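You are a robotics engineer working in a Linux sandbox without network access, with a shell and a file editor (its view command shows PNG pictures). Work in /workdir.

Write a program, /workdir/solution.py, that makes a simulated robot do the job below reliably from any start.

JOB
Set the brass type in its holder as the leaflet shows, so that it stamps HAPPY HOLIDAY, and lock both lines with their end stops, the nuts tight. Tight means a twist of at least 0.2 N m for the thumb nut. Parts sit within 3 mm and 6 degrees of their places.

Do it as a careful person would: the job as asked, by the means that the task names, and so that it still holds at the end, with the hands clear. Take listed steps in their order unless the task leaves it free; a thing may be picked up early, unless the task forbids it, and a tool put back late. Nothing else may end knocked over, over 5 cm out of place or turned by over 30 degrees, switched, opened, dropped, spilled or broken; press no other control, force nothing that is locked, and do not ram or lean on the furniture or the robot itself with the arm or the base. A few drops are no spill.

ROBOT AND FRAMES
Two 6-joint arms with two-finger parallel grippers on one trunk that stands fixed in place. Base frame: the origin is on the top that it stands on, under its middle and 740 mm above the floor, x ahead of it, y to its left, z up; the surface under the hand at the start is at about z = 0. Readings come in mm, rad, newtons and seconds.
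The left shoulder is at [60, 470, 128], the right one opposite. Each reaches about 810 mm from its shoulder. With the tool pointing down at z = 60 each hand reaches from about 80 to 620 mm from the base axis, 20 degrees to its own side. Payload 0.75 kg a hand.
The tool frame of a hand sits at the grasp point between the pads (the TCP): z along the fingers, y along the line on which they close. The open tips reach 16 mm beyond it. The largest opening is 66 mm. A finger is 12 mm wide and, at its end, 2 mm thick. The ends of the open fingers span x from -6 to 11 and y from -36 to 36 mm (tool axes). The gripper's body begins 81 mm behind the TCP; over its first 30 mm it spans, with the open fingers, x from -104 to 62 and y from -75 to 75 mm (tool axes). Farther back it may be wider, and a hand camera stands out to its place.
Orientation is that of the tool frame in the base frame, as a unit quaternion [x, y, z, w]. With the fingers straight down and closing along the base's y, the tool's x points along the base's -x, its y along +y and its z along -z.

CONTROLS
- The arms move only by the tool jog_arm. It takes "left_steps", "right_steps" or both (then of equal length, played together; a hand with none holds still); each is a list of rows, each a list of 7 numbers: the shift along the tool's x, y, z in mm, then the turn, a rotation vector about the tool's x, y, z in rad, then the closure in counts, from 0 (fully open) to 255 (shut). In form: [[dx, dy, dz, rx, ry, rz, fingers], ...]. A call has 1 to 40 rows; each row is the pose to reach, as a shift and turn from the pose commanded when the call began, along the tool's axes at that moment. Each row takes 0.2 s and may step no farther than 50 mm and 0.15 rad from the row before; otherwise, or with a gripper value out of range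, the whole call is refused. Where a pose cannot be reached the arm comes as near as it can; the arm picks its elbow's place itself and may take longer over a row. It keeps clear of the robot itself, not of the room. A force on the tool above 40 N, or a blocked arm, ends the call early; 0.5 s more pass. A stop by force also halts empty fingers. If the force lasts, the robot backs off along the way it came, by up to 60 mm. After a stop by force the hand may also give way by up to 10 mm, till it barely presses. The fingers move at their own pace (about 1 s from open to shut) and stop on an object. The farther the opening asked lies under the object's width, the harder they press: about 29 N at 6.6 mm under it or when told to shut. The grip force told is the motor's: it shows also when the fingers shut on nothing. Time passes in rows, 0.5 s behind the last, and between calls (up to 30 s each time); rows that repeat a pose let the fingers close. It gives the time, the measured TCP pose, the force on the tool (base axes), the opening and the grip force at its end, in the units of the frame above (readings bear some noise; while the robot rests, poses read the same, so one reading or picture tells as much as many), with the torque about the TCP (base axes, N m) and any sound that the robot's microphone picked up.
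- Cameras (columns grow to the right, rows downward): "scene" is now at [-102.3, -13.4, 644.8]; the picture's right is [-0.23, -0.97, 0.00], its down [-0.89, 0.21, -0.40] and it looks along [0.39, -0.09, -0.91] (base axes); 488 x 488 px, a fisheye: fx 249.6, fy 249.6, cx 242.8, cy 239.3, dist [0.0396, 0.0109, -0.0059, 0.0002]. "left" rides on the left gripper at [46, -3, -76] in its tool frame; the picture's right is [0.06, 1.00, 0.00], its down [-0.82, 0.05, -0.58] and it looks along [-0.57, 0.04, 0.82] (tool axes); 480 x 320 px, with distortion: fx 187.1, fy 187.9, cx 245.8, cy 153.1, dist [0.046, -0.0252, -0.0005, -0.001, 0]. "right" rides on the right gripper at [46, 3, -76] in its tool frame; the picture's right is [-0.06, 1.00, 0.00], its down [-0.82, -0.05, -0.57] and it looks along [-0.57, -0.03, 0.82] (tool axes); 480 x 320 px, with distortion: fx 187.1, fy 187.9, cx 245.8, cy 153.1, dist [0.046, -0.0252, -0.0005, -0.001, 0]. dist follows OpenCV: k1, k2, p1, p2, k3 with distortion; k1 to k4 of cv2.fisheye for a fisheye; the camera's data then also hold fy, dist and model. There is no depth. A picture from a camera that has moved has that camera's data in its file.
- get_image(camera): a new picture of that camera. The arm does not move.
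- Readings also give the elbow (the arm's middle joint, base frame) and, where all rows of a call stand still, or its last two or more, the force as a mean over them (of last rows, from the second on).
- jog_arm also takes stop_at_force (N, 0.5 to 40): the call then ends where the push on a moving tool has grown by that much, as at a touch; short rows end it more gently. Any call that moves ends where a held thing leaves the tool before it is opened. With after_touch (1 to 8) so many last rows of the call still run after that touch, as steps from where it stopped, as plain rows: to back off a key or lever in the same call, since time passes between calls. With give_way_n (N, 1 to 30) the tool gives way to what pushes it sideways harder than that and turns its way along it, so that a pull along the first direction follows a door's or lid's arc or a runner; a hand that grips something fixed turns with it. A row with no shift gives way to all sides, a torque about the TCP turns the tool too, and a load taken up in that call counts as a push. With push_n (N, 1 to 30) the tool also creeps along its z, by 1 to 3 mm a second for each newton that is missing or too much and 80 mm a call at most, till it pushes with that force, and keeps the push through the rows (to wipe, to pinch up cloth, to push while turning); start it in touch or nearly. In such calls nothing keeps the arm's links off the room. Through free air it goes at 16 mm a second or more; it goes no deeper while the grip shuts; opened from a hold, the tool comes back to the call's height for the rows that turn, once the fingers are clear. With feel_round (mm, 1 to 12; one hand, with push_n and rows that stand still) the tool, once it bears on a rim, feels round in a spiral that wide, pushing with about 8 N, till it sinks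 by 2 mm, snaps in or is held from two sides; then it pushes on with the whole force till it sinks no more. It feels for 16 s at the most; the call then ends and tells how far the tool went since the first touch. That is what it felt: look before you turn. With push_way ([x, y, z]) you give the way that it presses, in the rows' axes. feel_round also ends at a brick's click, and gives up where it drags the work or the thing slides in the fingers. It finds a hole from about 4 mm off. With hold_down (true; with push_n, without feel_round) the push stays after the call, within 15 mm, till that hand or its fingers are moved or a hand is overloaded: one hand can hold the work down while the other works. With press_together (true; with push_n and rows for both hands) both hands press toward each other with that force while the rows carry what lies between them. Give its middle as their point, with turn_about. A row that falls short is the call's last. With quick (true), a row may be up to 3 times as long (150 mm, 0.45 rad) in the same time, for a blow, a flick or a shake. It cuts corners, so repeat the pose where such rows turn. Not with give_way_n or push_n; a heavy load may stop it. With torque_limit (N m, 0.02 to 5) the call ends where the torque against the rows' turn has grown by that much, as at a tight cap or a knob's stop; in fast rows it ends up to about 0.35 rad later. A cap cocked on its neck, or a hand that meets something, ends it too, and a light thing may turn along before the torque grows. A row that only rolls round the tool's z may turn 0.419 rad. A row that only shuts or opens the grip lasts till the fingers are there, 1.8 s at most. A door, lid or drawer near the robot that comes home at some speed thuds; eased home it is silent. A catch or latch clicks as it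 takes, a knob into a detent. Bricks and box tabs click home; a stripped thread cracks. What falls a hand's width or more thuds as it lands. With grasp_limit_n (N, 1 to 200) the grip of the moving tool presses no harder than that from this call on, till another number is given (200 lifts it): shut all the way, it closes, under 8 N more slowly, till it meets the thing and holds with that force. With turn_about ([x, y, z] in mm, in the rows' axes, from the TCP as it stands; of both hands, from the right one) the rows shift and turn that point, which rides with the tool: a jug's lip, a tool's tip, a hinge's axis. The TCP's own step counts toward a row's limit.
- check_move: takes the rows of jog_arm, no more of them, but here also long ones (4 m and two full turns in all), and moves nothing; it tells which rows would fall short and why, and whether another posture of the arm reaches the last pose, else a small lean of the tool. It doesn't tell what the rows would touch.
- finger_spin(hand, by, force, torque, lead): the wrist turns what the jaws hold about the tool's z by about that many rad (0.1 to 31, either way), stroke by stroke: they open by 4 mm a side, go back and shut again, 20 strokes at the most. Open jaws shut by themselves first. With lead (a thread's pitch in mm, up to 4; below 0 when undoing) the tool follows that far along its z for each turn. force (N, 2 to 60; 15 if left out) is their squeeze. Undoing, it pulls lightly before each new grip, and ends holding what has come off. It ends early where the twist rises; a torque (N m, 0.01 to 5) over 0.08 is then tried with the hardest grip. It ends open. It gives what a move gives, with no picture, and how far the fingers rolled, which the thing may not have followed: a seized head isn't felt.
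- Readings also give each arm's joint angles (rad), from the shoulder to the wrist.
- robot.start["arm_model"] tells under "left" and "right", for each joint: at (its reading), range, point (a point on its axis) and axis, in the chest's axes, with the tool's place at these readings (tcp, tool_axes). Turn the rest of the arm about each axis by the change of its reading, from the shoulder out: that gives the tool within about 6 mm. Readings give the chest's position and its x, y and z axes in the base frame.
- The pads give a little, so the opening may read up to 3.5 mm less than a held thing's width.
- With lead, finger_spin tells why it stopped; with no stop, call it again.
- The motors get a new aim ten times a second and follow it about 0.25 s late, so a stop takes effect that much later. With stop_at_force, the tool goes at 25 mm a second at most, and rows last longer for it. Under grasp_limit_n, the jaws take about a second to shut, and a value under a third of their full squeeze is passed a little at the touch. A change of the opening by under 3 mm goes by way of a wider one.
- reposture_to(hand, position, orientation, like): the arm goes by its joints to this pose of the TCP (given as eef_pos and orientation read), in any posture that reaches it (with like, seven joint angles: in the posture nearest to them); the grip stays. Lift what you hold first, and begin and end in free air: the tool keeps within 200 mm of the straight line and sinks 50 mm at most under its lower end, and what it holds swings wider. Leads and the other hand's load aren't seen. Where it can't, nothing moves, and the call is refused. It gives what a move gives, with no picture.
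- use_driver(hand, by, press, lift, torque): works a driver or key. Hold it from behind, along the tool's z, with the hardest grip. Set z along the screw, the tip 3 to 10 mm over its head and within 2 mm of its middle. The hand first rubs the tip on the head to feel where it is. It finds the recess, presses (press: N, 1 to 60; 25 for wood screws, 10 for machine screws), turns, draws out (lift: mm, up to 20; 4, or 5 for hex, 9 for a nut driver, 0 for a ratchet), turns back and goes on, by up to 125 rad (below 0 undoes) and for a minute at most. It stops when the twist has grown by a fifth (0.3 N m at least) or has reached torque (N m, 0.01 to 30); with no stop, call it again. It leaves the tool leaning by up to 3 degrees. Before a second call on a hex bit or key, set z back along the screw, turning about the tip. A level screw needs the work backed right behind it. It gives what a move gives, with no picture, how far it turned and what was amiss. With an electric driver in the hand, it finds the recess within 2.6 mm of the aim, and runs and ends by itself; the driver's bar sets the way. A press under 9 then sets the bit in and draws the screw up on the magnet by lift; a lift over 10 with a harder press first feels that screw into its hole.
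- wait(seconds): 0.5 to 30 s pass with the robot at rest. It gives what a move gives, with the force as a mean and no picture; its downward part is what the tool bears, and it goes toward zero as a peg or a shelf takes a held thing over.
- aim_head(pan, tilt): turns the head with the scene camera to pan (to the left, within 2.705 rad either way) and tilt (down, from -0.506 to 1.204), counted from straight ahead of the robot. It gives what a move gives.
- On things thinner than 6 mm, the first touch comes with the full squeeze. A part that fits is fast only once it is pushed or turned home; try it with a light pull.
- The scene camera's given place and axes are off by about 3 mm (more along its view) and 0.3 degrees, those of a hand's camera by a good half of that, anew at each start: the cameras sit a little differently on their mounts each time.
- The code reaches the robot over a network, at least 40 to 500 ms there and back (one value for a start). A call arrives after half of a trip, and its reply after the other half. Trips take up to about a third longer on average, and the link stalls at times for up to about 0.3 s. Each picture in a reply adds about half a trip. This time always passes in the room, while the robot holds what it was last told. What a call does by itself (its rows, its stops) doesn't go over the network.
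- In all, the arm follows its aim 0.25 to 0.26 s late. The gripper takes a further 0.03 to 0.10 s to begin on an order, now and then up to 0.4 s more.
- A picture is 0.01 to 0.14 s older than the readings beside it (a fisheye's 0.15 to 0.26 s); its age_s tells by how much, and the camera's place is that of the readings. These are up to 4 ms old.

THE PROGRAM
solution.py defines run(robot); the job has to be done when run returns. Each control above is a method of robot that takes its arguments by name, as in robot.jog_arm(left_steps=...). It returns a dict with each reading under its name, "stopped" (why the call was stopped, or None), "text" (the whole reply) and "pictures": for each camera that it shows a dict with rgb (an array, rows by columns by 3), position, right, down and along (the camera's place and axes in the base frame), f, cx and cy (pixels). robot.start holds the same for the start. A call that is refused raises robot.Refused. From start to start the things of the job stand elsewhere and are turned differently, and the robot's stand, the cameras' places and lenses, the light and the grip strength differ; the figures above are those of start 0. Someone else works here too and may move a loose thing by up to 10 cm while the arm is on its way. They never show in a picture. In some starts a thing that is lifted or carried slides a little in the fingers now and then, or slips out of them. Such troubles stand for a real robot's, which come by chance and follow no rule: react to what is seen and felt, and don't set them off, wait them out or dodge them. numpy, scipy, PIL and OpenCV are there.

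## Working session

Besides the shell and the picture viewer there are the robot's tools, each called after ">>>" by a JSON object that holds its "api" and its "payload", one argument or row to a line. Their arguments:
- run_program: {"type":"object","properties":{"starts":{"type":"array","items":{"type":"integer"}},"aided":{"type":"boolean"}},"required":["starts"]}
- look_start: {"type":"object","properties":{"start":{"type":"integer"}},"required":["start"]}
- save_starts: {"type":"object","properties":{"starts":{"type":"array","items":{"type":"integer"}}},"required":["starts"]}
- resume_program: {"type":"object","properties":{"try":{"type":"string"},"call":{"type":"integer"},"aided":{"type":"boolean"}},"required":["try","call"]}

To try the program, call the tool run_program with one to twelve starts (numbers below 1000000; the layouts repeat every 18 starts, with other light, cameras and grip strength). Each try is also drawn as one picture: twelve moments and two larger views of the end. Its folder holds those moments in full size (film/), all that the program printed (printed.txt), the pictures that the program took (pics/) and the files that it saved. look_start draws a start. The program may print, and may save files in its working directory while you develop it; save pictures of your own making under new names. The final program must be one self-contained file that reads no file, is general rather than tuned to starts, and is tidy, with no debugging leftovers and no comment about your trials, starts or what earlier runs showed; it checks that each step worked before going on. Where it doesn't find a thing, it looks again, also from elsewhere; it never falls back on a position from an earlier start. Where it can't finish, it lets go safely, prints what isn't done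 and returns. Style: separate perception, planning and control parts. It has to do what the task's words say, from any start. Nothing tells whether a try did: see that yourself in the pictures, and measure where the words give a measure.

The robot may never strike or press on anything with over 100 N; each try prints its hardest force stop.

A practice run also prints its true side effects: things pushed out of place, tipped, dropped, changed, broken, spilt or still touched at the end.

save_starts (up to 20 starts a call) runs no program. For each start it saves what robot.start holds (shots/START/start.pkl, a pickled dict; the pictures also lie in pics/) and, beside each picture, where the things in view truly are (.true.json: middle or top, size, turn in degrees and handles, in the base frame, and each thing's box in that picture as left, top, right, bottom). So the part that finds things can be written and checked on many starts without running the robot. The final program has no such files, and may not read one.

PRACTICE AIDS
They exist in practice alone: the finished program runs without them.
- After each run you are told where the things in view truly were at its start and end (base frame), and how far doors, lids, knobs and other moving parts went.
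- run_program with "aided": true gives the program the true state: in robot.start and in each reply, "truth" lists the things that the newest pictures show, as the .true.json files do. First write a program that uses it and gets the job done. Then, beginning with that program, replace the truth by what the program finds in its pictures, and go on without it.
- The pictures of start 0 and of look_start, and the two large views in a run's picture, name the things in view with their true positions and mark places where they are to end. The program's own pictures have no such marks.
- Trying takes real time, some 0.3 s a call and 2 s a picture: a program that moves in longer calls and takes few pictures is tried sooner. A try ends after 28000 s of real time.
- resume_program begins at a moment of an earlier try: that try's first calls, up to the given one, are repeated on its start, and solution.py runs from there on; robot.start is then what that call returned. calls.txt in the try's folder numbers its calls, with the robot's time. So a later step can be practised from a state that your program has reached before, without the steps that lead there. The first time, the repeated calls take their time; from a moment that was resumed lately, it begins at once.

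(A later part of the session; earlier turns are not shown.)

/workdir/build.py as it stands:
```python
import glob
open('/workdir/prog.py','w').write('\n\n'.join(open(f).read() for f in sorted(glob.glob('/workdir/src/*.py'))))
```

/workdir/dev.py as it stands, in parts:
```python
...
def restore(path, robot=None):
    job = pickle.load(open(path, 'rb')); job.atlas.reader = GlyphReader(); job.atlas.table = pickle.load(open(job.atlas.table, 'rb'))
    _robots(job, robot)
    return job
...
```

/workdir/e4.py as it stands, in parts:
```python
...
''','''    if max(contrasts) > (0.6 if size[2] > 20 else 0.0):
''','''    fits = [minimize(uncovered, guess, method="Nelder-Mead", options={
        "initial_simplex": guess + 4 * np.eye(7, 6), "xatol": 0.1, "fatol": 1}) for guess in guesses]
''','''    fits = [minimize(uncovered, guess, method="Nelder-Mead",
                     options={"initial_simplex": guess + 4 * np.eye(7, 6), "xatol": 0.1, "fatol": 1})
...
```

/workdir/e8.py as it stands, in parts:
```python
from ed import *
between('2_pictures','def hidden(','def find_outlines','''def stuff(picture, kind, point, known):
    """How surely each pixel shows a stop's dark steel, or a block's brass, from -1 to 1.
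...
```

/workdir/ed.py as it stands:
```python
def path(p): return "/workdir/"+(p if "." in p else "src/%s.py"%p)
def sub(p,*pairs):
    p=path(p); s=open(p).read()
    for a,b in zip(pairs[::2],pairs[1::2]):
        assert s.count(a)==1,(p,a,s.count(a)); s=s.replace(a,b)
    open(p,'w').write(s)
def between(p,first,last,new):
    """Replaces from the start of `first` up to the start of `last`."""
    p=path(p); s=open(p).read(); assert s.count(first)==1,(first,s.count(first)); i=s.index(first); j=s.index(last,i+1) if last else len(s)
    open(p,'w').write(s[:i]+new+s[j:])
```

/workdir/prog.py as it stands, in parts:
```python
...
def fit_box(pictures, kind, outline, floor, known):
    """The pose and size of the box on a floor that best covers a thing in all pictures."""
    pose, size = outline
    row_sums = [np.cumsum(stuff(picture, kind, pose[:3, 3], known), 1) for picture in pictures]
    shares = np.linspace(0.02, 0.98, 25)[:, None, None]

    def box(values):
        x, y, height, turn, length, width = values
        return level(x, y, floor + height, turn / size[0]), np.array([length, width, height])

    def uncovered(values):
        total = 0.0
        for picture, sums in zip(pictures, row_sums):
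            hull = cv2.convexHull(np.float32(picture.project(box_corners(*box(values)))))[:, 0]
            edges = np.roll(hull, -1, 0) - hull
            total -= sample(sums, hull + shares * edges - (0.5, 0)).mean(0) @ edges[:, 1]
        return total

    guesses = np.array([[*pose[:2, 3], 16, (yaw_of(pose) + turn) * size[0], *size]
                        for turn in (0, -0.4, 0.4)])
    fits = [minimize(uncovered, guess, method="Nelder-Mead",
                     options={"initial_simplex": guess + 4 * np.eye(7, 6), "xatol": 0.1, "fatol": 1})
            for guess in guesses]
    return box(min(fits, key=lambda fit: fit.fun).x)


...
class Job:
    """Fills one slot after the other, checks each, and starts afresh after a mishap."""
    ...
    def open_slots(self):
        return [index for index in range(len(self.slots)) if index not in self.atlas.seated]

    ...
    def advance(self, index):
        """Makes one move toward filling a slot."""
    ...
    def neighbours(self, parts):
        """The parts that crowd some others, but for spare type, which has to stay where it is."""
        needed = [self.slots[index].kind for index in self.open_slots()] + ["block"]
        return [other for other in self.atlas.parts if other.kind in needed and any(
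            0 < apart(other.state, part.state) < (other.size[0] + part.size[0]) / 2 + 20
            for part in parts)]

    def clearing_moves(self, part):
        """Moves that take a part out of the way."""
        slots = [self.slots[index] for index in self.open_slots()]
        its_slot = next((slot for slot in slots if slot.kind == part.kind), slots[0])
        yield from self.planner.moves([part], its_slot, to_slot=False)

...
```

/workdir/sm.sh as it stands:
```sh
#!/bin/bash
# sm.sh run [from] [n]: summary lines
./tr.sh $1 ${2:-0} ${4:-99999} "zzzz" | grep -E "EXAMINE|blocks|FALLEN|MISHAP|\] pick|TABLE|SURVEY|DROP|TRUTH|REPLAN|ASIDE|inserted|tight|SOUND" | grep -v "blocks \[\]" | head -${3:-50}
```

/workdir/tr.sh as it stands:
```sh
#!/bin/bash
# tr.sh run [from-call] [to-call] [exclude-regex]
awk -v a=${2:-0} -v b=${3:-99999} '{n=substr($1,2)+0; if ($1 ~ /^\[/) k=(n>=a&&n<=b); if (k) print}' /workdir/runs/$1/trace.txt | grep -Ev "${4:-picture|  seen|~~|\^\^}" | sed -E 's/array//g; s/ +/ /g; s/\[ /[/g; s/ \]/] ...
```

```bash
cd /workdir; python3 - <<'EOF'
from ed import *
sub('2_pictures','''    fits = [minimize(uncovered, guess, method="Nelder-Mead",
                     options={"initial_simplex": guess + 4 * np.eye(7, 6), "xatol": 0.1, "fatol": 1})
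            for guess in guesses]''','''    fits = [minimize(uncovered, guess, method="Nelder-Mead", options={
        "initial_simplex": guess + 4 * np.eye(7, 6), "xatol": 0.1, "fatol": 1})
        for guess in guesses]''')
EOF
python3 build.py; echo 4600 > cap.txt; cat solution.py
cat > t39.py <<'EOF'
# offline smoke test of Job.advance's choice from a checkpoint
import dev,sys,glob
from dev import *
fs=sorted(glob.glob('runs/018_start9/ck_*.pkl'))
print(len(fs))
for f in fs[:3]:
    job=restore(f)
    job.scout.can_make=lambda m: True
    job.stray=lambda: None
    job.search=job.candidates
    job.make=lambda i,m: print(i, m and (m.side,m.part.kind,m.final))
    for i in job.open_slots(): job.advance(i)
    for p in job.atlas.parts:
        n=job.neighbours([p])
        print(p.kind,[q.kind for q in n], [bool(next(job.clearing_moves(q),None)) for q in n[:1]])
    break
EOF
python3 t39.py; du -sh runs; df -h /workdir | tail -1
```

```text
import sys
sys.path.insert(0, '/workdir')
from dev import run
4
0 None
1 None
2 None
3 None
4 None
5 ('left', 'nut', True)
H [] []
E [] []
P [] []
N [] []
Y [] []
A [] []
A [] []
* [] []
Y [] []
P [] []
H [] []
* [] []
nut [] []
4.0G	runs
/dev/vda        252G  5.5G   76G   7% /
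```

>>> {"api": "run_program", "payload": {
  "starts": [18,19,20,22,24,25,26,27,28,29,31,32],
  "aided": true
}}

```text
start 18: the program ran to its end; ended at 2139 s after 939 calls; force stops 0; side effects: none; picture: runs/019_start18/film.png
truly, at the start (base frame, mm): brass star type middle [408.0, -264.0, 12.0], turned -48.0 degrees; brass type letter h middle [292.0, 277.0, 17.0], turned -44.0 degrees; brass type letter a middle [207.0, -121.0, 17.0], turned -91.0 degrees; brass type letter p middle [259.0, 367.0, 17.0], turned -12.0 degrees; brass type letter p middle [370.0, 155.0, 12.0], turned -92.0 degrees; brass type letter y middle [206.0, -217.0, 17.0], turned -91.0 degrees; brass star type middle [207.0, 469.0, 12.0], turned 166.0 degrees; brass type letter h middle [132.0, 325.0, 12.0], turned 146.0 degrees; brass type letter o middle [368.0, -116.0, 12.0], turned 147.0 degrees; brass type letter l middle [371.0, 74.0, 12.0], turned -29.0 degrees; brass type letter i middle [20.0, -237.0, 12.0], turned 15.0 degrees; brass type letter d middle [143.0, 19.0, 12.0], turned -94.0 degrees; brass type letter a middle [263.0, -122.0, 17.0], turned -91.0 degrees; brass type letter y middle [262.0, -218.0, 17.0], turned -91.0 degrees; end stop middle [-48.0, 94.0, 5.0], turned 48.0 degrees; end stop middle [-53.0, -105.0, 5.0], turned 21.0 degrees
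truly, at the end (base frame, mm): brass star type middle [245.0, 75.0, 24.0], turned -90.0 degrees; brass type letter h middle [245.0, -5.0, 24.0], turned -90.0 degrees; brass type letter a middle [245.0, 12.0, 24.0], turned -90.0 degrees; brass type letter p middle [245.0, 28.0, 24.0], turned -90.0 degrees; brass type letter p middle [245.0, 43.0, 24.0], turned -90.0 degrees; brass type letter y middle [245.0, 59.0, 24.0], turned -90.0 degrees; brass star type middle [245.0, -21.0, 24.0], turned 90.0 degrees; brass type letter h middle [195.0, -19.0, 24.0], turned -90.0 degrees; brass type letter o middle [195.0, -2.0, 24.0], turned 90.0 degrees; brass type letter l middle [195.0, 14.0, 24.0], turned -90.0 degrees; brass type letter i middle [195.0, 26.0, 24.0], turned 90.0 degrees; brass type letter d middle [195.0, 40.0, 24.0], turned -90.0 degrees; brass type letter a middle [195.0, 57.0, 24.0], turned -90.0 degrees; brass type letter y middle [195.0, 74.0, 24.0], turned -90.0 degrees; end stop middle [196.0, 120.0, 17.0], turned 88.0 degrees; end stop middle [245.0, 118.0, 17.0], turned 89.0 degrees
Setback: no way to bring stop to its place
Setback: no way to bring nut to its place
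Both lines are set and locked.
calls 939 sim 2139 real 2774

start 19: the program ran to its end; ended at 2317 s after 953 calls; force stops 0; side effects: none; picture: runs/019_start19/film.png
truly, at the start (base frame, mm): brass star type middle [453.0, 134.0, 12.0], turned -134.0 degrees; brass type letter h middle [401.0, 322.0, 17.0], turned 77.0 degrees; brass type letter a middle [354.0, -91.0, 17.0], turned -89.0 degrees; brass type letter p middle [176.0, 355.0, 12.0], turned 103.0 degrees; brass type letter p middle [124.0, 138.0, 12.0], turned -97.0 degrees; brass type letter y middle [355.0, -187.0, 17.0], turned -89.0 degrees; brass star type middle [247.0, 444.0, 12.0], turned -2.0 degrees; brass type letter h middle [329.0, 433.0, 17.0], turned -89.0 degrees; brass type letter o middle [583.0, -217.0, 12.0], turned 146.0 degrees; brass type letter l middle [292.0, 168.0, 12.0], turned 43.0 degrees; brass type letter i middle [168.0, -67.0, 12.0], turned -23.0 degrees; brass type letter d middle [452.0, 349.0, 12.0], turned 159.0 degrees; brass type letter a middle [410.0, -90.0, 17.0], turned -89.0 degrees; brass type letter y middle [411.0, -186.0, 17.0], turned -89.0 degrees; end stop middle [155.0, 201.0, 5.0], turned -114.0 degrees; end stop middle [250.0, -6.0, 5.0], turned -126.0 degrees
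truly, at the end (base frame, mm): brass star type middle [395.0, 125.0, 24.0], turned 90.0 degrees; brass type letter h middle [395.0, 45.0, 24.0], turned 90.0 degrees; brass type letter a middle [395.0, 62.0, 24.0], turned -90.0 degrees; brass type letter p middle [395.0, 94.0, 24.0], turned -90.0 degrees; brass type letter p middle [395.0, 79.0, 24.0], turned -90.0 degrees; brass type letter y middle [345.0, 124.0, 24.0], turned -90.0 degrees; brass star type middle [395.0, 29.0, 24.0], turned -90.0 degrees; brass type letter h middle [345.0, 31.0, 24.0], turned -90.0 degrees; brass type letter o middle [345.0, 48.0, 24.0], turned 90.0 degrees; brass type letter l middle [345.0, 64.0, 24.0], turned -90.0 degrees; brass type letter i middle [345.0, 76.0, 24.0], turned -90.0 degrees; brass type letter d middle [345.0, 90.0, 24.0], turned -90.0 degrees; brass type letter a middle [345.0, 107.0, 24.0], turned -90.0 degrees; brass type letter y middle [395.0, 109.0, 24.0], turned -90.0 degrees; end stop middle [396.0, 170.0, 17.0], turned -91.0 degrees; end stop middle [346.0, 169.0, 17.0], turned -90.0 degrees
Setback: the left arm stopped: stopped in row 11 (left hand): the held thing left the tool; the commanded pose is now the measured one
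Setback: the left arm stopped: stopped in row 13 (left hand): the held thing left the tool; the commanded pose is now the measured one
Both lines are set and locked.
calls 953 sim 2317 real 2838

start 20: the program ran to its end; ended at 2250 s after 768 calls; force stops 0; side effects: none; picture: runs/019_start20/film.png
truly, at the start (base frame, mm): brass star type middle [446.0, -58.0, 12.0], turned 169.0 degrees; brass type letter h middle [392.0, 231.0, 17.0], turned -79.0 degrees; brass type letter a middle [328.0, -184.0, 17.0], turned -90.0 degrees; brass type letter p middle [221.0, 199.0, 12.0], turned 69.0 degrees; brass type letter p middle [492.0, 70.0, 12.0], turned -154.0 degrees; brass type letter y middle [328.0, -280.0, 17.0], turned -90.0 degrees; brass star type middle [482.0, 272.0, 12.0], turned -129.0 degrees; brass type letter h middle [324.0, 307.0, 17.0], turned 42.0 degrees; brass type letter o middle [495.0, -156.0, 12.0], turned -44.0 degrees; brass type letter l middle [440.0, 286.0, 12.0], turned -133.0 degrees; brass type letter i middle [182.0, -220.0, 12.0], turned -160.0 degrees; brass type letter d middle [290.0, 54.0, 12.0], turned -45.0 degrees; brass type letter a middle [384.0, -184.0, 17.0], turned -90.0 degrees; brass type letter y middle [395.0, -271.0, 17.0], turned 125.0 degrees; end stop middle [145.0, 127.0, 5.0], turned -119.0 degrees; end stop middle [271.0, -68.0, 5.0], turned -97.0 degrees
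truly, at the end (base frame, mm): brass star type middle [395.0, -71.0, 24.0], turned -90.0 degrees; brass type letter h middle [395.0, -55.0, 24.0], turned -90.0 degrees; brass type letter a middle [395.0, -38.0, 24.0], turned -90.0 degrees; brass type letter p middle [395.0, -22.0, 24.0], turned -90.0 degrees; brass type letter p middle [395.0, -7.0, 24.0], turned -90.0 degrees; brass type letter y middle [345.0, 24.0, 24.0], turned -90.0 degrees; brass star type middle [395.0, 25.0, 24.0], turned 90.0 degrees; brass type letter h middle [345.0, -70.0, 24.0], turned -90.0 degrees; brass type letter o middle [345.0, -52.0, 24.0], turned 90.0 degrees; brass type letter d middle [345.0, -11.0, 24.0], turned -90.0 degrees; brass type letter a middle [345.0, 7.0, 24.0], turned -90.0 degrees; brass type letter y middle [395.0, 9.0, 24.0], turned -90.0 degrees; end stop middle [396.0, 68.0, 17.0], turned -90.0 degrees; end stop middle [346.0, 68.0, 17.0], turned -90.0 degrees; thumb nut middle [395.0, 69.0, 28.0], turned -54.0 degrees; thumb nut middle [345.0, 69.0, 28.0], turned 91.0 degrees
Setback: no way to bring stop to its place
Both lines are set and locked.
calls 768 sim 2250 real 2687

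start 22: the program ran to its end; ended at 2121 s after 866 calls; force stops 0; side effects: none; picture: runs/019_start22/film.png
truly, at the start (base frame, mm): brass star type middle [434.0, 103.0, 12.0], turned 145.0 degrees; brass type letter h middle [372.0, 403.0, 17.0], turned -99.0 degrees; brass type letter a middle [359.0, -34.0, 17.0], turned -113.0 degrees; brass type letter p middle [94.0, 293.0, 12.0], turned 157.0 degrees; brass type letter p middle [470.0, 148.0, 12.0], turned 168.0 degrees; brass type letter y middle [322.0, -122.0, 17.0], turned -113.0 degrees; brass star type middle [333.0, 597.0, 12.0], turned 6.0 degrees; brass type letter h middle [331.0, 507.0, 17.0], turned -99.0 degrees; brass type letter o middle [436.0, -173.0, 9.0], turned 155.0 degrees; brass type letter l middle [439.0, 253.0, 12.0], turned 18.0 degrees; brass type letter i middle [235.0, 102.0, 12.0], turned -144.0 degrees; brass type letter d middle [154.0, 326.0, 12.0], turned 95.0 degrees; brass type letter a middle [411.0, -55.0, 17.0], turned -113.0 degrees; brass type letter y middle [373.0, -144.0, 17.0], turned -113.0 degrees; end stop middle [234.0, 278.0, 5.0], turned -87.0 degrees; end stop middle [172.0, 158.0, 5.0], turned -63.0 degrees
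truly, at the end (base frame, mm): brass star type middle [345.0, 175.0, 24.0], turned 90.0 degrees; brass type letter h middle [295.0, 81.0, 24.0], turned -90.0 degrees; brass type letter a middle [345.0, 112.0, 24.0], turned -90.0 degrees; brass type letter p middle [345.0, 129.0, 24.0], turned -90.0 degrees; brass type letter p middle [345.0, 144.0, 24.0], turned -90.0 degrees; brass type letter y middle [345.0, 159.0, 24.0], turned -90.0 degrees; brass star type middle [345.0, 79.0, 24.0], turned -90.0 degrees; brass type letter h middle [345.0, 95.0, 24.0], turned 90.0 degrees; brass type letter o middle [295.0, 98.0, 24.0], turned -90.0 degrees; brass type letter l middle [295.0, 114.0, 24.0], turned -90.0 degrees; brass type letter i middle [295.0, 126.0, 24.0], turned -90.0 degrees; brass type letter d middle [295.0, 140.0, 24.0], turned -90.0 degrees; brass type letter a middle [295.0, 157.0, 24.0], turned -90.0 degrees; brass type letter y middle [295.0, 174.0, 24.0], turned -90.0 degrees; end stop middle [294.0, 219.0, 17.0], turned -90.0 degrees; end stop middle [345.0, 220.0, 17.0], turned -90.0 degrees
Both lines are set and locked.
calls 866 sim 2121 real 2556

start 24: the program ran to its end; ended at 2618 s after 938 calls; force stops 0; side effects: none; picture: runs/019_start24/film.png
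truly, at the start (base frame, mm): brass star type middle [460.0, -167.0, 12.0], turned 52.0 degrees; brass type letter h middle [348.0, 341.0, 17.0], turned -90.0 degrees; brass type letter a middle [296.0, -105.0, 17.0], turned -90.0 degrees; brass type letter p middle [348.0, 424.0, 17.0], turned -165.0 degrees; brass type letter p middle [523.0, 417.0, 12.0], turned -151.0 degrees; brass type letter y middle [296.0, -201.0, 17.0], turned -90.0 degrees; brass star type middle [183.0, 450.0, 12.0], turned 124.0 degrees; brass type letter h middle [292.0, 437.0, 17.0], turned -90.0 degrees; brass type letter o middle [385.0, -346.0, 12.0], turned -162.0 degrees; brass type letter l middle [243.0, 204.0, 12.0], turned -7.0 degrees; brass type letter i middle [235.0, -244.0, 12.0], turned -171.0 degrees; brass type letter d middle [194.0, 120.0, 12.0], turned 119.0 degrees; brass type letter a middle [352.0, -105.0, 17.0], turned -90.0 degrees; brass type letter y middle [352.0, -201.0, 17.0], turned -90.0 degrees; end stop middle [202.0, 285.0, 5.0], turned -58.0 degrees; end stop middle [187.0, -188.0, 5.0], turned 61.0 degrees
truly, at the end (base frame, mm): brass star type middle [345.0, 29.0, 24.0], turned -90.0 degrees; brass type letter h middle [345.0, 45.0, 24.0], turned -90.0 degrees; brass type letter a middle [345.0, 62.0, 24.0], turned -90.0 degrees; brass type letter p middle [345.0, 79.0, 24.0], turned -90.0 degrees; brass type letter p middle [345.0, 94.0, 24.0], turned -90.0 degrees; brass type letter y middle [296.0, -201.0, 17.0], turned -90.0 degrees; brass star type middle [183.0, 450.0, 12.0], turned 124.0 degrees; brass type letter h middle [292.0, 437.0, 17.0], turned -90.0 degrees; brass type letter o middle [385.0, -346.0, 12.0], turned -162.0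 degrees; brass type letter l middle [243.0, 204.0, 12.0], turned -7.0 degrees; brass type letter i middle [235.0, -244.0, 12.0], turned -171.0 degrees; brass type letter d middle [194.0, 120.0, 12.0], turned 119.0 degrees; brass type letter a middle [352.0, -105.0, 17.0], turned -90.0 degrees; brass type letter y middle [345.0, 109.0, 24.0], turned -90.0 degrees; end stop middle [202.0, 285.0, 5.0], turned -58.0 degrees; end stop middle [187.0, -188.0, 5.0], turned 61.0 degrees
Setback: no way to bring * to its place
Setback: no way to bring * to its place
Setback: no way to bring * to its place
Setback: no way to bring * to its place
Setback: no way to bring * to its place
Setback: no way to bring * to its place
Setback: no way to bring * to its place
Setback: no way to bring * to its place
Setback: no way to bring * to its place
Setback: no way to bring * to its place
Setback: no way to bring * to its place
Setback: no way to bring * to its place
Setback: no way to bring * to its place
Setback: no way to bring * to its place
Setback: no way to bring * to its place
Setback: no way to bring * to its place
Not done: *, H, O, L, I, D, A, Y, stop, stop, nut, nut
calls 938 sim 2618 real 2972

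start 25: the program ran to its end; ended at 2700 s after 963 calls; force stops 0; side effects: none; picture: runs/019_start25/film.png
truly, at the start (base frame, mm): brass star type middle [447.0, 13.0, 12.0], turned 132.0 degrees; brass type letter h middle [469.0, 66.0, 12.0], turned -101.0 degrees; brass type letter a middle [252.0, -140.0, 12.0], turned 138.0 degrees; brass type letter p middle [203.0, 468.0, 12.0], turned 103.0 degrees; brass type letter p middle [468.0, 188.0, 12.0], turned -172.0 degrees; brass type letter y middle [352.0, -219.0, 17.0], turned -91.0 degrees; brass star type middle [403.0, 546.0, 12.0], turned 126.0 degrees; brass type letter h middle [382.0, 448.0, 17.0], turned -109.0 degrees; brass type letter o middle [489.0, -126.0, 12.0], turned -31.0 degrees; brass type letter l middle [238.0, 142.0, 12.0], turned 96.0 degrees; brass type letter i middle [301.0, 32.0, 12.0], turned 5.0 degrees; brass type letter d middle [275.0, 254.0, 12.0], turned 111.0 degrees; brass type letter a middle [409.0, -124.0, 17.0], turned -91.0 degrees; brass type letter y middle [408.0, -220.0, 17.0], turned -91.0 degrees; end stop middle [288.0, 112.0, 5.0], turned -99.0 degrees; end stop middle [201.0, -31.0, 5.0], turned -110.0 degrees
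truly, at the end (base frame, mm): brass star type middle [395.0, 125.0, 24.0], turned 90.0 degrees; brass type letter h middle [345.0, 31.0, 24.0], turned -90.0 degrees; brass type letter a middle [395.0, 62.0, 24.0], turned -90.0 degrees; brass type letter p middle [395.0, 94.0, 24.0], turned -90.0 degrees; brass type letter p middle [395.0, 79.0, 24.0], turned -90.0 degrees; brass type letter y middle [395.0, 109.0, 24.0], turned -90.0 degrees; brass star type middle [395.0, 29.0, 24.0], turned 90.0 degrees; brass type letter h middle [395.0, 45.0, 24.0], turned 90.0 degrees; brass type letter o middle [345.0, 48.0, 24.0], turned -90.0 degrees; brass type letter l middle [345.0, 64.0, 24.0], turned -90.0 degrees; brass type letter i middle [345.0, 76.0, 24.0], turned -90.0 degrees; brass type letter d middle [345.0, 90.0, 24.0], turned -90.0 degrees; brass type letter a middle [345.0, 107.0, 24.0], turned -90.0 degrees; brass type letter y middle [345.0, 124.0, 24.0], turned -90.0 degrees; end stop middle [344.0, 170.0, 17.0], turned -88.0 degrees; end stop middle [395.0, 169.0, 17.0], turned -90.0 degrees
Setback: no way to bring O to its place
Setback: no way to bring stop to its place
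Both lines are set and locked.
calls 963 sim 2700 real 3217

start 26: the program ran to its end; ended at 3621 s after 1102 calls; force stops 0; side effects: none; picture: runs/019_start26/film.png
truly, at the start (base frame, mm): brass star type middle [361.0, -109.0, 12.0], turned -127.0 degrees; brass type letter h middle [271.0, 306.0, 17.0], turned -89.0 degrees; brass type letter a middle [236.0, -139.0, 17.0], turned -95.0 degrees; brass type letter p middle [56.0, 284.0, 12.0], turned 74.0 degrees; brass type letter p middle [317.0, 199.0, 12.0], turned 78.0 degrees; brass type letter y middle [227.0, -235.0, 17.0], turned -95.0 degrees; brass star type middle [188.0, 477.0, 12.0], turned -117.0 degrees; brass type letter h middle [244.0, 401.0, 17.0], turned -179.0 degrees; brass type letter o middle [350.0, -14.0, 12.0], turned 156.0 degrees; brass type letter l middle [163.0, 86.0, 12.0], turned -145.0 degrees; brass type letter i middle [137.0, -108.0, 12.0], turned -166.0 degrees; brass type letter d middle [394.0, 289.0, 12.0], turned 60.0 degrees; brass type letter a middle [292.0, -144.0, 17.0], turned -95.0 degrees; brass type letter y middle [283.0, -240.0, 17.0], turned -95.0 degrees; end stop middle [104.0, 186.0, 5.0], turned 101.0 degrees; end stop middle [178.0, 22.0, 5.0], turned -94.0 degrees
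truly, at the end (base frame, mm): brass star type middle [295.0, -21.0, 24.0], turned -90.0 degrees; brass type letter h middle [271.0, 306.0, 17.0], turned -89.0 degrees; brass type letter a middle [295.0, 12.0, 24.0], turned -90.0 degrees; brass type letter p middle [295.0, 44.0, 24.0], turned -90.0 degrees; brass type letter p middle [295.0, 29.0, 24.0], turned -90.0 degrees; brass type letter y middle [227.0, -235.0, 17.0], turned -95.0 degrees; brass star type middle [188.0, 477.0, 12.0], turned -117.0 degrees; brass type letter h middle [295.0, -5.0, 24.0], turned 90.0 degrees; brass type letter o middle [350.0, -14.0, 12.0], turned 156.0 degrees; brass type letter l middle [163.0, 86.0, 12.0], turned -145.0 degrees; brass type letter i middle [137.0, -108.0, 12.0], turned -166.0 degrees; brass type letter d middle [394.0, 289.0, 12.0], turned 60.0 degrees; brass type letter a middle [292.0, -144.0, 17.0], turned -95.0 degrees; brass type letter y middle [295.0, 59.0, 24.0], turned -90.0 degrees; end stop middle [104.0, 186.0, 5.0], turned 101.0 degrees; end stop middle [178.0, 22.0, 5.0], turned -94.0 degrees
Setback: no way to bring * to its place
Setback: no way to bring * to its place
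Setback: no way to bring * to its place
Setback: no way to bring * to its place
Setback: no way to bring * to its place
Setback: no way to bring * to its place
Setback: no way to bring * to its place
Setback: no way to bring * to its place
Setback: no way to bring * to its place
Setback: no way to bring * to its place
Setback: no way to bring * to its place
Setback: no way to bring * to its place
Setback: no way to bring * to its place
Setback: no way to bring * to its place
Setback: no way to bring * to its place
Setback: no way to bring * to its place
Not done: *, H, O, L, I, D, A, Y, stop, stop, nut, nut
calls 1102 sim 3621 real 3684

start 27: the program ran to its end; ended at 2070 s after 810 calls; force stops 0; side effects: none; picture: runs/019_start27/film.png
truly, at the start (base frame, mm): brass star type middle [487.0, -43.0, 12.0], turned 159.0 degrees; brass type letter h middle [377.0, 395.0, 17.0], turned -88.0 degrees; brass type letter a middle [342.0, -43.0, 17.0], turned -90.0 degrees; brass type letter p middle [212.0, 598.0, 12.0], turned -119.0 degrees; brass type letter p middle [562.0, 395.0, 12.0], turned -84.0 degrees; brass type letter y middle [342.0, -139.0, 17.0], turned -90.0 degrees; brass star type middle [468.0, 590.0, 12.0], turned -21.0 degrees; brass type letter h middle [317.0, 488.0, 17.0], turned -88.0 degrees; brass type letter o middle [451.0, 28.0, 12.0], turned 4.0 degrees; brass type letter l middle [487.0, 235.0, 12.0], turned 109.0 degrees; brass type letter i middle [135.0, 55.0, 12.0], turned 164.0 degrees; brass type letter d middle [454.0, 320.0, 12.0], turned 98.0 degrees; brass type letter a middle [398.0, -43.0, 17.0], turned -90.0 degrees; brass type letter y middle [398.0, -139.0, 17.0], turned -90.0 degrees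; end stop middle [186.0, 306.0, 5.0], turned 50.0 degrees; end stop middle [263.0, 32.0, 5.0], turned -67.0 degrees
truly, at the end (base frame, mm): brass star type middle [395.0, 175.0, 24.0], turned 90.0 degrees; brass type letter h middle [395.0, 95.0, 24.0], turned -90.0 degrees; brass type letter a middle [395.0, 112.0, 24.0], turned -90.0 degrees; brass type letter p middle [395.0, 144.0, 24.0], turned -90.0 degrees; brass type letter p middle [395.0, 129.0, 24.0], turned -90.0 degrees; brass type letter y middle [345.0, 174.0, 24.0], turned -90.0 degrees; brass type letter h middle [345.0, 80.0, 24.0], turned 90.0 degrees; brass type letter o middle [345.0, 98.0, 24.0], turned -90.0 degrees; brass type letter l middle [345.0, 114.0, 24.0], turned -90.0 degrees; brass type letter d middle [345.0, 139.0, 24.0], turned -90.0 degrees; brass type letter a middle [345.0, 157.0, 24.0], turned -90.0 degrees; brass type letter y middle [395.0, 159.0, 24.0], turned -90.0 degrees; end stop middle [346.0, 220.0, 17.0], turned 88.0 degrees; end stop middle [395.0, 219.0, 17.0], turned -91.0 degrees; thumb nut middle [395.0, 219.0, 28.0], turned 173.0 degrees; thumb nut middle [345.0, 219.0, 28.0], turned -96.0 degrees
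Setback: Y does not go into its place
Both lines are set and locked.
calls 810 sim 2069 real 2500

start 28: the program ran to its end; ended at 2482 s after 897 calls; force stops 0; side effects: none; picture: runs/019_start28/film.png
truly, at the start (base frame, mm): brass star type middle [471.0, -28.0, 12.0], turned -131.0 degrees; brass type letter h middle [398.0, 241.0, 17.0], turned -90.0 degrees; brass type letter a middle [391.0, -177.0, 17.0], turned -97.0 degrees; brass type letter p middle [254.0, 288.0, 12.0], turned 102.0 degrees; brass type letter p middle [498.0, 268.0, 12.0], turned 171.0 degrees; brass type letter y middle [379.0, -272.0, 17.0], turned -97.0 degrees; brass star type middle [526.0, 433.0, 12.0], turned -123.0 degrees; brass type letter h middle [330.0, 325.0, 17.0], turned 168.0 degrees; brass type letter o middle [344.0, -397.0, 12.0], turned -80.0 degrees; brass type letter l middle [476.0, 208.0, 12.0], turned 168.0 degrees; brass type letter i middle [170.0, -329.0, 12.0], turned 179.0 degrees; brass type letter d middle [220.0, 67.0, 12.0], turned -51.0 degrees; brass type letter a middle [447.0, -184.0, 17.0], turned -97.0 degrees; brass type letter y middle [435.0, -279.0, 17.0], turned -97.0 degrees; end stop middle [265.0, -2.0, 5.0], turned 75.0 degrees; end stop middle [250.0, -148.0, 5.0], turned -100.0 degrees
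truly, at the end (base frame, mm): brass star type middle [395.0, -71.0, 24.0], turned 90.0 degrees; brass type letter h middle [395.0, -55.0, 24.0], turned -90.0 degrees; brass type letter a middle [395.0, -38.0, 24.0], turned -90.0 degrees; brass type letter p middle [395.0, -21.0, 24.0], turned -90.0 degrees; brass type letter p middle [395.0, -6.0, 24.0], turned -90.0 degrees; brass type letter y middle [395.0, 10.0, 24.0], turned -90.0 degrees; brass star type middle [395.0, 25.0, 24.0], turned 90.0 degrees; brass type letter o middle [345.0, -52.0, 24.0], turned -90.0 degrees; brass type letter d middle [345.0, -10.0, 24.0], turned -90.0 degrees; brass type letter a middle [345.0, 7.0, 24.0], turned -90.0 degrees; brass type letter y middle [345.0, 24.0, 24.0], turned -90.0 degrees; end stop middle [395.0, 70.0, 17.0], turned 89.0 degrees; end stop middle [344.0, 70.0, 17.0], turned -87.0 degrees; thumb nut middle [395.0, 69.0, 28.0], turned -179.0 degrees; thumb nut middle [345.0, 69.0, 28.0], turned 167.0 degrees
Both lines are set and locked.
calls 897 sim 2482 real 2828

start 29: the program ran to its end; ended at 2156 s after 708 calls; force stops 0; side effects: none; picture: runs/019_start29/film.png
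truly, at the start (base frame, mm): brass star type middle [450.0, -186.0, 12.0], turned -45.0 degrees; brass type letter h middle [408.0, 336.0, 12.0], turned 62.0 degrees; brass type letter a middle [280.0, -113.0, 17.0], turned -90.0 degrees; brass type letter p middle [90.0, 360.0, 12.0], turned -90.0 degrees; brass type letter p middle [441.0, 314.0, 12.0], turned -147.0 degrees; brass type letter y middle [280.0, -209.0, 17.0], turned -90.0 degrees; brass type letter h middle [342.0, 539.0, 12.0], turned -131.0 degrees; brass type letter o middle [425.0, -252.0, 12.0], turned 140.0 degrees; brass type letter l middle [394.0, 87.0, 12.0], turned 16.0 degrees; brass type letter i middle [239.0, -297.0, 12.0], turned -138.0 degrees; brass type letter d middle [91.0, 162.0, 12.0], turned -22.0 degrees; brass type letter a middle [336.0, -113.0, 17.0], turned -90.0 degrees; brass type letter y middle [336.0, -209.0, 17.0], turned -90.0 degrees; end stop middle [190.0, 108.0, 5.0], turned -59.0 degrees; end stop middle [119.0, 14.0, 5.0], turned 165.0 degrees; thumb nut middle [174.0, 195.0, 6.0], turned -81.0 degrees
truly, at the end (base frame, mm): brass star type middle [450.0, -186.0, 12.0], turned -45.0 degrees; brass type letter h middle [408.0, 336.0, 12.0], turned 62.0 degrees; brass type letter a middle [345.0, 62.0, 24.0], turned -90.0 degrees; brass type letter p middle [90.0, 360.0, 12.0], turned -90.0 degrees; brass type letter p middle [345.0, 79.0, 24.0], turned -90.0 degrees; brass type letter y middle [280.0, -209.0, 17.0], turned -90.0 degrees; brass star type middle [345.0, 29.0, 24.0], turned 90.0 degrees; brass type letter h middle [345.0, 45.0, 24.0], turned 90.0 degrees; brass type letter o middle [425.0, -252.0, 12.0], turned 140.0 degrees; brass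 type letter l middle [394.0, 87.0, 12.0], turned 16.0 degrees; brass type letter i middle [239.0, -297.0, 12.0], turned -138.0 degrees; brass type letter d middle [91.0, 162.0, 12.0], turned -22.0 degrees; brass type letter a middle [336.0, -113.0, 17.0], turned -90.0 degrees; brass type letter y middle [336.0, -209.0, 17.0], turned -90.0 degrees; end stop middle [190.0, 108.0, 5.0], turned -59.0 degrees; end stop middle [119.0, 14.0, 5.0], turned 165.0 degrees
Setback: no way to bring P to its place
Setback: no way to bring P to its place
Setback: no way to bring P to its place
Setback: no way to bring P to its place
Setback: no way to bring P to its place
Setback: no way to bring P to its place
Setback: no way to bring P to its place
Setback: no way to bring P to its place
Setback: no way to bring P to its place
Setback: no way to bring P to its place
Setback: no way to bring P to its place
Setback: no way to bring P to its place
Setback: no way to bring P to its place
Setback: no way to bring P to its place
Setback: no way to bring P to its place
Setback: no way to bring P to its place
Not done: P, Y, *, H, O, L, I, D, A, Y, stop, stop, nut, nut
calls 708 sim 2156 real 2424

start 31: the program ran to its end; ended at 2861 s after 1306 calls; force stops 0; side effects: none; picture: runs/019_start31/film.png
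truly, at the start (base frame, mm): brass star type middle [407.0, -331.0, 12.0], turned 84.0 degrees; brass type letter h middle [345.0, 287.0, 17.0], turned -90.0 degrees; brass type letter a middle [309.0, -112.0, 17.0], turned -93.0 degrees; brass type letter p middle [490.0, 381.0, 12.0], turned -7.0 degrees; brass type letter p middle [453.0, 379.0, 12.0], turned 107.0 degrees; brass type letter y middle [304.0, -208.0, 17.0], turned -93.0 degrees; brass star type middle [224.0, 463.0, 12.0], turned 40.0 degrees; brass type letter h middle [211.0, 365.0, 12.0], turned -175.0 degrees; brass type letter o middle [361.0, -174.0, 17.0], turned 176.0 degrees; brass type letter l middle [501.0, 299.0, 12.0], turned -47.0 degrees; brass type letter i middle [167.0, -268.0, 12.0], turned -75.0 degrees; brass type letter d middle [399.0, 124.0, 12.0], turned 63.0 degrees; brass type letter a middle [365.0, -115.0, 17.0], turned -93.0 degrees; brass type letter y middle [360.0, -211.0, 17.0], turned -93.0 degrees; end stop middle [194.0, 175.0, 5.0], turned 150.0 degrees; end stop middle [224.0, -13.0, 5.0], turned 69.0 degrees
truly, at the end (base frame, mm): brass star type middle [345.0, -21.0, 24.0], turned 90.0 degrees; brass type letter h middle [345.0, -5.0, 24.0], turned -90.0 degrees; brass type letter a middle [345.0, 12.0, 24.0], turned -90.0 degrees; brass type letter p middle [345.0, 44.0, 24.0], turned -90.0 degrees; brass type letter p middle [345.0, 29.0, 24.0], turned -90.0 degrees; brass type letter y middle [295.0, 74.0, 24.0], turned -90.0 degrees; brass star type middle [345.0, 75.0, 24.0], turned 90.0 degrees; brass type letter h middle [295.0, -19.0, 24.0], turned 90.0 degrees; brass type letter o middle [295.0, -2.0, 24.0], turned -90.0 degrees;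 brass type letter l middle [295.0, 14.0, 24.0], turned -90.0 degrees; brass type letter i middle [295.0, 26.0, 24.0], turned -90.0 degrees; brass type letter d middle [295.0, 40.0, 24.0], turned -90.0 degrees; brass type letter a middle [295.0, 57.0, 24.0], turned -90.0 degrees; brass type letter y middle [345.0, 59.0, 24.0], turned -90.0 degrees; end stop middle [346.0, 120.0, 17.0], turned 88.0 degrees; end stop middle [295.0, 119.0, 17.0], turned 90.0 degrees
Setback: no way to bring nut to its place
Not done: nut
calls 1306 sim 2860 real 3226

start 32: the program ran to its end; ended at 2530 s after 1018 calls; force stops 0; side effects: none; picture: runs/019_start32/film.png
truly, at the start (base frame, mm): brass star type middle [417.0, -129.0, 17.0], turned -35.0 degrees; brass type letter h middle [371.0, 315.0, 17.0], turned -86.0 degrees; brass type letter a middle [342.0, -93.0, 17.0], turned -90.0 degrees; brass type letter p middle [331.0, 526.0, 12.0], turned -64.0 degrees; brass type letter p middle [431.0, 358.0, 12.0], turned 101.0 degrees; brass type letter y middle [274.0, 5.0, 12.0], turned 144.0 degrees; brass star type middle [184.0, 386.0, 12.0], turned 130.0 degrees; brass type letter h middle [332.0, 416.0, 17.0], turned 28.0 degrees; brass type letter o middle [441.0, -329.0, 12.0], turned -66.0 degrees; brass type letter l middle [532.0, 200.0, 12.0], turned -104.0 degrees; brass type letter i middle [142.0, -116.0, 12.0], turned -70.0 degrees; brass type letter d middle [127.0, 212.0, 12.0], turned 4.0 degrees; brass type letter a middle [466.0, -28.0, 12.0], turned -92.0 degrees; brass type letter y middle [398.0, -189.0, 17.0], turned -90.0 degrees; end stop middle [241.0, 158.0, 5.0], turned 124.0 degrees; end stop middle [158.0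, 51.0, 5.0], turned -163.0 degrees
truly, at the end (base frame, mm): brass star type middle [395.0, 125.0, 24.0], turned -90.0 degrees; brass type letter h middle [345.0, 31.0, 24.0], turned -90.0 degrees; brass type letter a middle [395.0, 62.0, 24.0], turned -90.0 degrees; brass type letter p middle [395.0, 79.0, 24.0], turned -90.0 degrees; brass type letter p middle [395.0, 94.0, 24.0], turned -90.0 degrees; brass type letter y middle [395.0, 109.0, 24.0], turned -90.0 degrees; brass star type middle [395.0, 29.0, 24.0], turned 90.0 degrees; brass type letter h middle [395.0, 45.0, 24.0], turned -90.0 degrees; brass type letter o middle [345.0, 48.0, 24.0], turned -90.0 degrees; brass type letter l middle [345.0, 64.0, 24.0], turned -90.0 degrees; brass type letter i middle [345.0, 76.0, 24.0], turned -90.0 degrees; brass type letter d middle [345.0, 90.0, 24.0], turned -90.0 degrees; brass type letter a middle [345.0, 107.0, 24.0], turned -90.0 degrees; brass type letter y middle [345.0, 124.0, 24.0], turned -90.0 degrees; end stop middle [395.0, 170.0, 17.0], turned 90.0 degrees; end stop middle [345.0, 169.0, 17.0], turned -90.0 degrees
Setback: the left arm stopped: out of reach
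Setback: P is not between the fingers as it should be
Setback: the left arm stopped: stopped in row 10 (left hand): the held thing left the tool; the commanded pose is now the measured one
Setback: no way to bring stop to its place
Setback: the left arm stopped: stopped in row 17 (left hand): the held thing left the tool; the commanded pose is now the measured one
Both lines are set and locked.
calls 1018 sim 2530 real 2970
```

```bash
cd /workdir; for s in 24 26 29; do echo "== $s"; W=230 ./sm.sh 019_start$s 0 200 | grep -vE "inserted" | cut -c1-200 | awk 'NR<=22'; grep -c CANNOT runs/019_start$s/trace.txt; grep CANNOT runs/019_start$s/trace.txt | head -8; done
```

```text
== 24
[9 25s] TABLE parts unexplained 20
[9 25s] TRUTH []
[71 286s] SURVEY parts *AADEHHILNOPPYYnnss unexplained [('stop', ([561., -637.]))]
[72 286s] pick right * standing [461.2 -166.5 23.] yaw 52 tilt 0 gap 7 cost 0.0 relay [200. 40. 23.] yaw -30
[101 348s] pick left * standing [198.1 40.8 23.] yaw -30 tilt 0 gap 7 cost 0.0 final
[130 404s] pick left H standing [347.1 341.1 28.1] yaw -90 tilt 0 gap 7 cost 0.0 final
[152 447s] pick left A standing [295.5 -103.7 27.9] yaw -90 tilt -24 gap 7 cost 2.0 final
[175 490s] pick left P standing [347. 423.2 28.2] yaw -165 tilt 0 gap 7 cost 0.0 final
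[200 542s] pick left P standing [523. 415.3 23.] yaw -152 tilt 0 gap 7 cost 0.0 final
[234 620s] pick right Y standing [350.5 -199.7 28.] yaw -90 tilt 0 gap 7 cost 0.0 relay [200. 40. 23.] yaw 60
[261 683s] pick left Y standing [199.1 38.7 23.] yaw 60 tilt 0 gap 7 cost 0.0 final
[290 744s] TABLE parts LHEDnNAYnIOss unexplained [('stop', ([575., -648.]))]
[290 744s] TRUTH []
[295 762s] blocks [('stop', '[291.5 87.8 15.] yaw 90', ([52., 18.]))]
[311 807s] blocks [('block', '[286. 278. 15.] yaw 0', ([28., 24.]))]
[319 839s] blocks [('block', '[347.4 275.4 20.] yaw 6', ([19., 15.]))]
[329 882s] FALLEN 5 [353.8 277.2 6.1] yaw 85 [18.6 11.8 3.6] [0.45 0.25 -0.26 0.03]
[329 882s] EXAMINE [347.44 275.37 28. 0.]
[383 882s] MISHAP no way to bring * to its place
[388 905s] TABLE parts LHEDnNAYnIOssL unexplained [('stop', ([576., -648.]))]
[388 905s] TRUTH []
[401 943s] TABLE parts LHEDnNAYnIOssL unexplained [('stop', ([583., -652.]))]
54
[330 882s]   CANNOT left [188.  455.5  24.4] yaw -145 row 13: the arm would meet the robot's body; short by 14.0 m
[331 882s]   CANNOT left [188.  455.5  24.4] yaw -145 row 15: the arm would meet the robot's body; short by 17.0 m
[332 882s]   CANNOT left [188.  455.5  24.4] yaw -145 row 10: the arm would meet the robot's body; short by 18.0 m
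[333 882s]   CANNOT left [188.  455.5  24.4] yaw -145 row 13: the arm would meet the robot's body; short by 14.0 m
[334 882s]   CANNOT left [188.  455.5  24.4] yaw -145 row 15: the arm would meet the robot's body; short by 17.0 m
[335 882s]   CANNOT left [188.  455.5  24.4] yaw -145 row 10: the arm would meet the robot's body; short by 18.0 m
[336 882s]   CANNOT left [188.  455.5  24.4] yaw -145 row 13: the arm would meet the robot's body; short by 14.0 m
[337 882s]   CANNOT left [188.  455.5  24.4] yaw -145 row 15: the arm would meet the robot's body; short by 17.0 m
== 26
[9 27s] TABLE parts unexplained 19
[9 27s] TRUTH []
[79 288s] SURVEY parts *AADEHHILNOPPYYnnss unexplained []
[82 301s] pick right * standing [359.7 -109.5 23.] yaw -127 tilt 0 gap 7 cost 0.0 final
[110 365s] pick left H standing [243.8 401.8 28.] yaw 1 tilt 0 gap 7 cost 0.0 final
[138 433s] pick right A standing [236.8 -137.8 27.9] yaw -96 tilt 0 gap 7 cost 0.0 final
[164 497s] pick left P standing [317.7 200.7 22.9] yaw 77 tilt 0 gap 7 cost 0.0 final
[191 558s] pick left P standing [56.5 284.7 23.] yaw 74 tilt 0 gap 7 cost 0.0 final
[219 627s] pick right Y standing [283.5 -238.4 28.1] yaw -95 tilt 0 gap 7 cost 0.0 relay [160. -60. 23.] yaw 90
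[244 690s] pick left Y standing [160.4 -59.2 23.] yaw 90 tilt 0 gap 7 cost 0.0 final
[282 782s] TABLE parts HEDOLNAIYnnss unexplained []
[282 782s] TRUTH []
[323 940s] blocks [('stop', '[267.2 -44. 15.] yaw 0', ([66., 8.]))]
[405 1288s] blocks [('block', '[177.6 365. 15.] yaw -88', ([27., 8.])), ('block', '[187.5 370. 15.] yaw 90', ([20., 6.]))]
[411 1302s] MISHAP no way to bring * to its place
[417 1342s] TABLE parts HEDOLNAIYnnss unexplained [('stop', ([509., -677.]))]
[417 1342s] TRUTH []
[429 1387s] blocks [('stop', '[253.4 34.2 25.] yaw 82', ([51., 19.]))]
[435 1408s] EXAMINE [253.44 34.24 25. 1.42]
[440 1423s] TABLE parts HEDOLNAIYnnss unexplained []
[440 1423s] TRUTH []
[463 1527s] blocks [('stop', '[32.7 383.5 15.] yaw 0', ([95., 34.]))]
54
[486 1606s]   CANNOT left [194.3 474.5  24.4] yaw 152 row 6: the arm would meet the robot's body; short by 5.0 mm 
[487 1606s]   CANNOT left [194.3 474.5  24.4] yaw 152 row 11: the arm would meet the robot's body; short by 12.0 m
[488 1606s]   CANNOT left [194.3 474.5  24.4] yaw 152 row 7: the arm would meet the robot's body; short by 12.0 mm
[489 1606s]   CANNOT left [194.3 474.5  24.4] yaw 152 row 6: the arm would meet the robot's body; short by 5.0 mm 
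[490 1606s]   CANNOT left [194.3 474.5  24.4] yaw 152 row 11: the arm would meet the robot's body; short by 12.0 m
[491 1606s]   CANNOT left [194.3 474.5  24.4] yaw 152 row 7: the arm would meet the robot's body; short by 12.0 mm
[492 1606s]   CANNOT left [194.3 474.5  24.4] yaw 152 row 6: the arm would meet the robot's body; short by 5.0 mm 
[493 1606s]   CANNOT left [194.3 474.5  24.4] yaw 152 row 11: the arm would meet the robot's body; short by 12.0 m
== 29
[9 27s] TABLE parts unexplained 19
[9 27s] TRUTH []
[85 325s] SURVEY parts **AADEHHILNOPYYnnss unexplained []
[87 325s] pick left * standing [436.4 487.8 23.3] yaw -58 tilt 0 gap 7 cost 0.0 final
[108 371s] pick left H standing [338.4 538.2 23.] yaw 49 tilt 0 gap 7 cost 0.0 final
[132 430s] pick left A standing [276. -113.5 27.9] yaw -91 tilt -24 gap 7 cost 2.0 final
[162 489s] pick left P standing [436.7 312.5 23.3] yaw -147 tilt 0 gap 7 cost 0.0 final
[187 546s] TABLE parts EHNYOALDnnI*ssL unexplained []
[187 546s] TRUTH []
[192 564s] blocks [('stop', '[289.2 75. 15.] yaw 90', ([70., 22.]))]
[265 822s] blocks [('stop', '[96.8 383.8 15.] yaw 0', ([78., 33.]))]
[301 822s] MISHAP no way to bring P to its place
[307 846s] TABLE parts EHNYOALDnnI*ssY unexplained [('stop', ([569., -637.]))]
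[307 846s] TRUTH []
[319 884s] TABLE parts EHNYOALDnnI*ssY unexplained []
[319 884s] TRUTH []
[394 1190s] blocks [('stop', '[-159.5 188.5 15.] yaw -90', ([78., 22.])), ('stop', '[-159.5 264. 15.] yaw -90', ([52., 22.]))]
[451 1410s] blocks [('stop', '[-160. -185. 15.] yaw -90', ([70., 20.])), ('stop', '[-160.2 -264. 15.] yaw 90', ([52., 20.]))]
[470 1453s] blocks [('stop', '[-160.5 -306.5 15.] yaw 90', ([94., 20.]))]
[483 1484s] MISHAP no way to bring P to its place
[487 1493s] TABLE parts EHNYOALDnnI*ssY unexplained [('stop', ([552., -627.]))]
[487 1493s] TRUTH []
36
[266 822s]   CANNOT left [ 86.7 353.   24.4] yaw 90 row 7: the arm would meet the robot's body; short by 6.0 mm 
[267 822s]   CANNOT left [ 86.7 353.   24.4] yaw 90 row 10: the arm would meet the robot's body; short by 5.0 mm
[268 822s]   CANNOT left [ 86.7 353.   24.4] yaw 90 row 7: the arm would meet the robot's body; short by 20.0 mm
[269 822s]   CANNOT left [ 86.7 353.   24.4] yaw 90 row 7: the arm would meet the robot's body; short by 6.0 mm 
[270 822s]   CANNOT left [ 86.7 353.   24.4] yaw 90 row 10: the arm would meet the robot's body; short by 5.0 mm
[271 822s]   CANNOT left [ 86.7 353.   24.4] yaw 90 row 7: the arm would meet the robot's body; short by 20.0 mm
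[272 822s]   CANNOT left [ 86.7 353.   24.4] yaw 90 row 7: the arm would meet the robot's body; short by 6.0 mm 
[273 822s]   CANNOT left [ 86.7 353.   24.4] yaw 90 row 10: the arm would meet the robot's body; short by 5.0 mm
```

```bash
cd /workdir; W=200 ./sm.sh 019_start31 600 60
```

```text
[620 1570s] inserted 0.6223784859359753
[653 1632s] tight False
[723 1807s] tight True
[729 1813s] pick left nut standing [74. -2.3 12.] yaw -0 tilt 24 gap 7 cost 3.5 relay [200. 100. 12.] yaw -60
[732 1820s] REPLAN
[755 1886s] pick left nut standing [74.8 -1.2 12.] yaw 0 tilt 24 gap 7 cost 3.5 relay [200. 100. 12.] yaw -60
[759 1899s] REPLAN
[778 1961s] pick right nut standing [75.1 -1.5 12.] yaw 0 tilt 24 gap 7 cost 3.5 relay [200. 100. 12.] yaw -150
[782 1972s] REPLAN
[797 2014s] pick right nut standing [74.7 -1.1 12.] yaw 0 tilt 24 gap 7 cost 3.5 relay [200. 100. 12.] yaw -150
[801 2026s] REPLAN
[843 2071s] pick right nut standing [75. -1.5 12.] yaw 0 tilt 24 gap 7 cost 3.5 relay [200. 100. 12.] yaw -120
[847 2089s] REPLAN
[889 2136s] pick right nut standing [75. -1.6 12.] yaw 0 tilt 24 gap 7 cost 3.5 relay [200. 100. 12.] yaw -120
[893 2154s] REPLAN
[942 2201s] pick left nut standing [75.1 -1.4 12.] yaw 0 tilt 36 gap 7 cost 4.5 relay [200. 100. 12.] yaw -120
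[946 2222s] REPLAN
[992 2287s] pick left nut standing [75. -1.4 12.] yaw 0 tilt 36 gap 7 cost 4.5 relay [200. 100. 12.] yaw -120
[996 2306s] REPLAN
[1042 2371s] pick right nut standing [75. -1.3 12.] yaw 0 tilt 36 gap 7 cost 4.5 relay [180. 40. 12.] yaw -120
[1046 2390s] REPLAN
[1088 2436s] pick right nut standing [74.7 -1.4 12.] yaw 0 tilt 36 gap 7 cost 4.5 relay [180. 40. 12.] yaw -120
[1092 2456s] REPLAN
[1171 2502s] MISHAP no way to bring nut to its place
[1174 2529s] TABLE parts NEn unexplained []
[1174 2529s] TRUTH []
[1182 2556s] pick left nut standing [75. -1.4 12.] yaw 0 tilt 24 gap 7 cost 3.5 relay [200. 120. 12.] yaw -60
[1185 2566s] REPLAN
[1201 2613s] pick left nut standing [75.2 -1.5 12.] yaw 0 tilt 24 gap 7 cost 3.5 relay [200. 120. 12.] yaw -60
[1205 2626s] REPLAN
[1224 2688s] pick right nut standing [74.8 -1.3 12.] yaw 0 tilt 24 gap 7 cost 3.5 relay [200. 120. 12.] yaw -150
[1228 2699s] REPLAN
[1243 2742s] pick right nut standing [75.1 -1.2 12.] yaw 0 tilt 24 gap 7 cost 3.5 relay [200. 120. 12.] yaw -150
[1247 2753s] REPLAN
[1289 2799s] pick right nut standing [74.9 -1.3 12.] yaw 0 tilt 24 gap 7 cost 3.5 relay [200. 120. 12.] yaw -120
[1293 2816s] REPLAN
```

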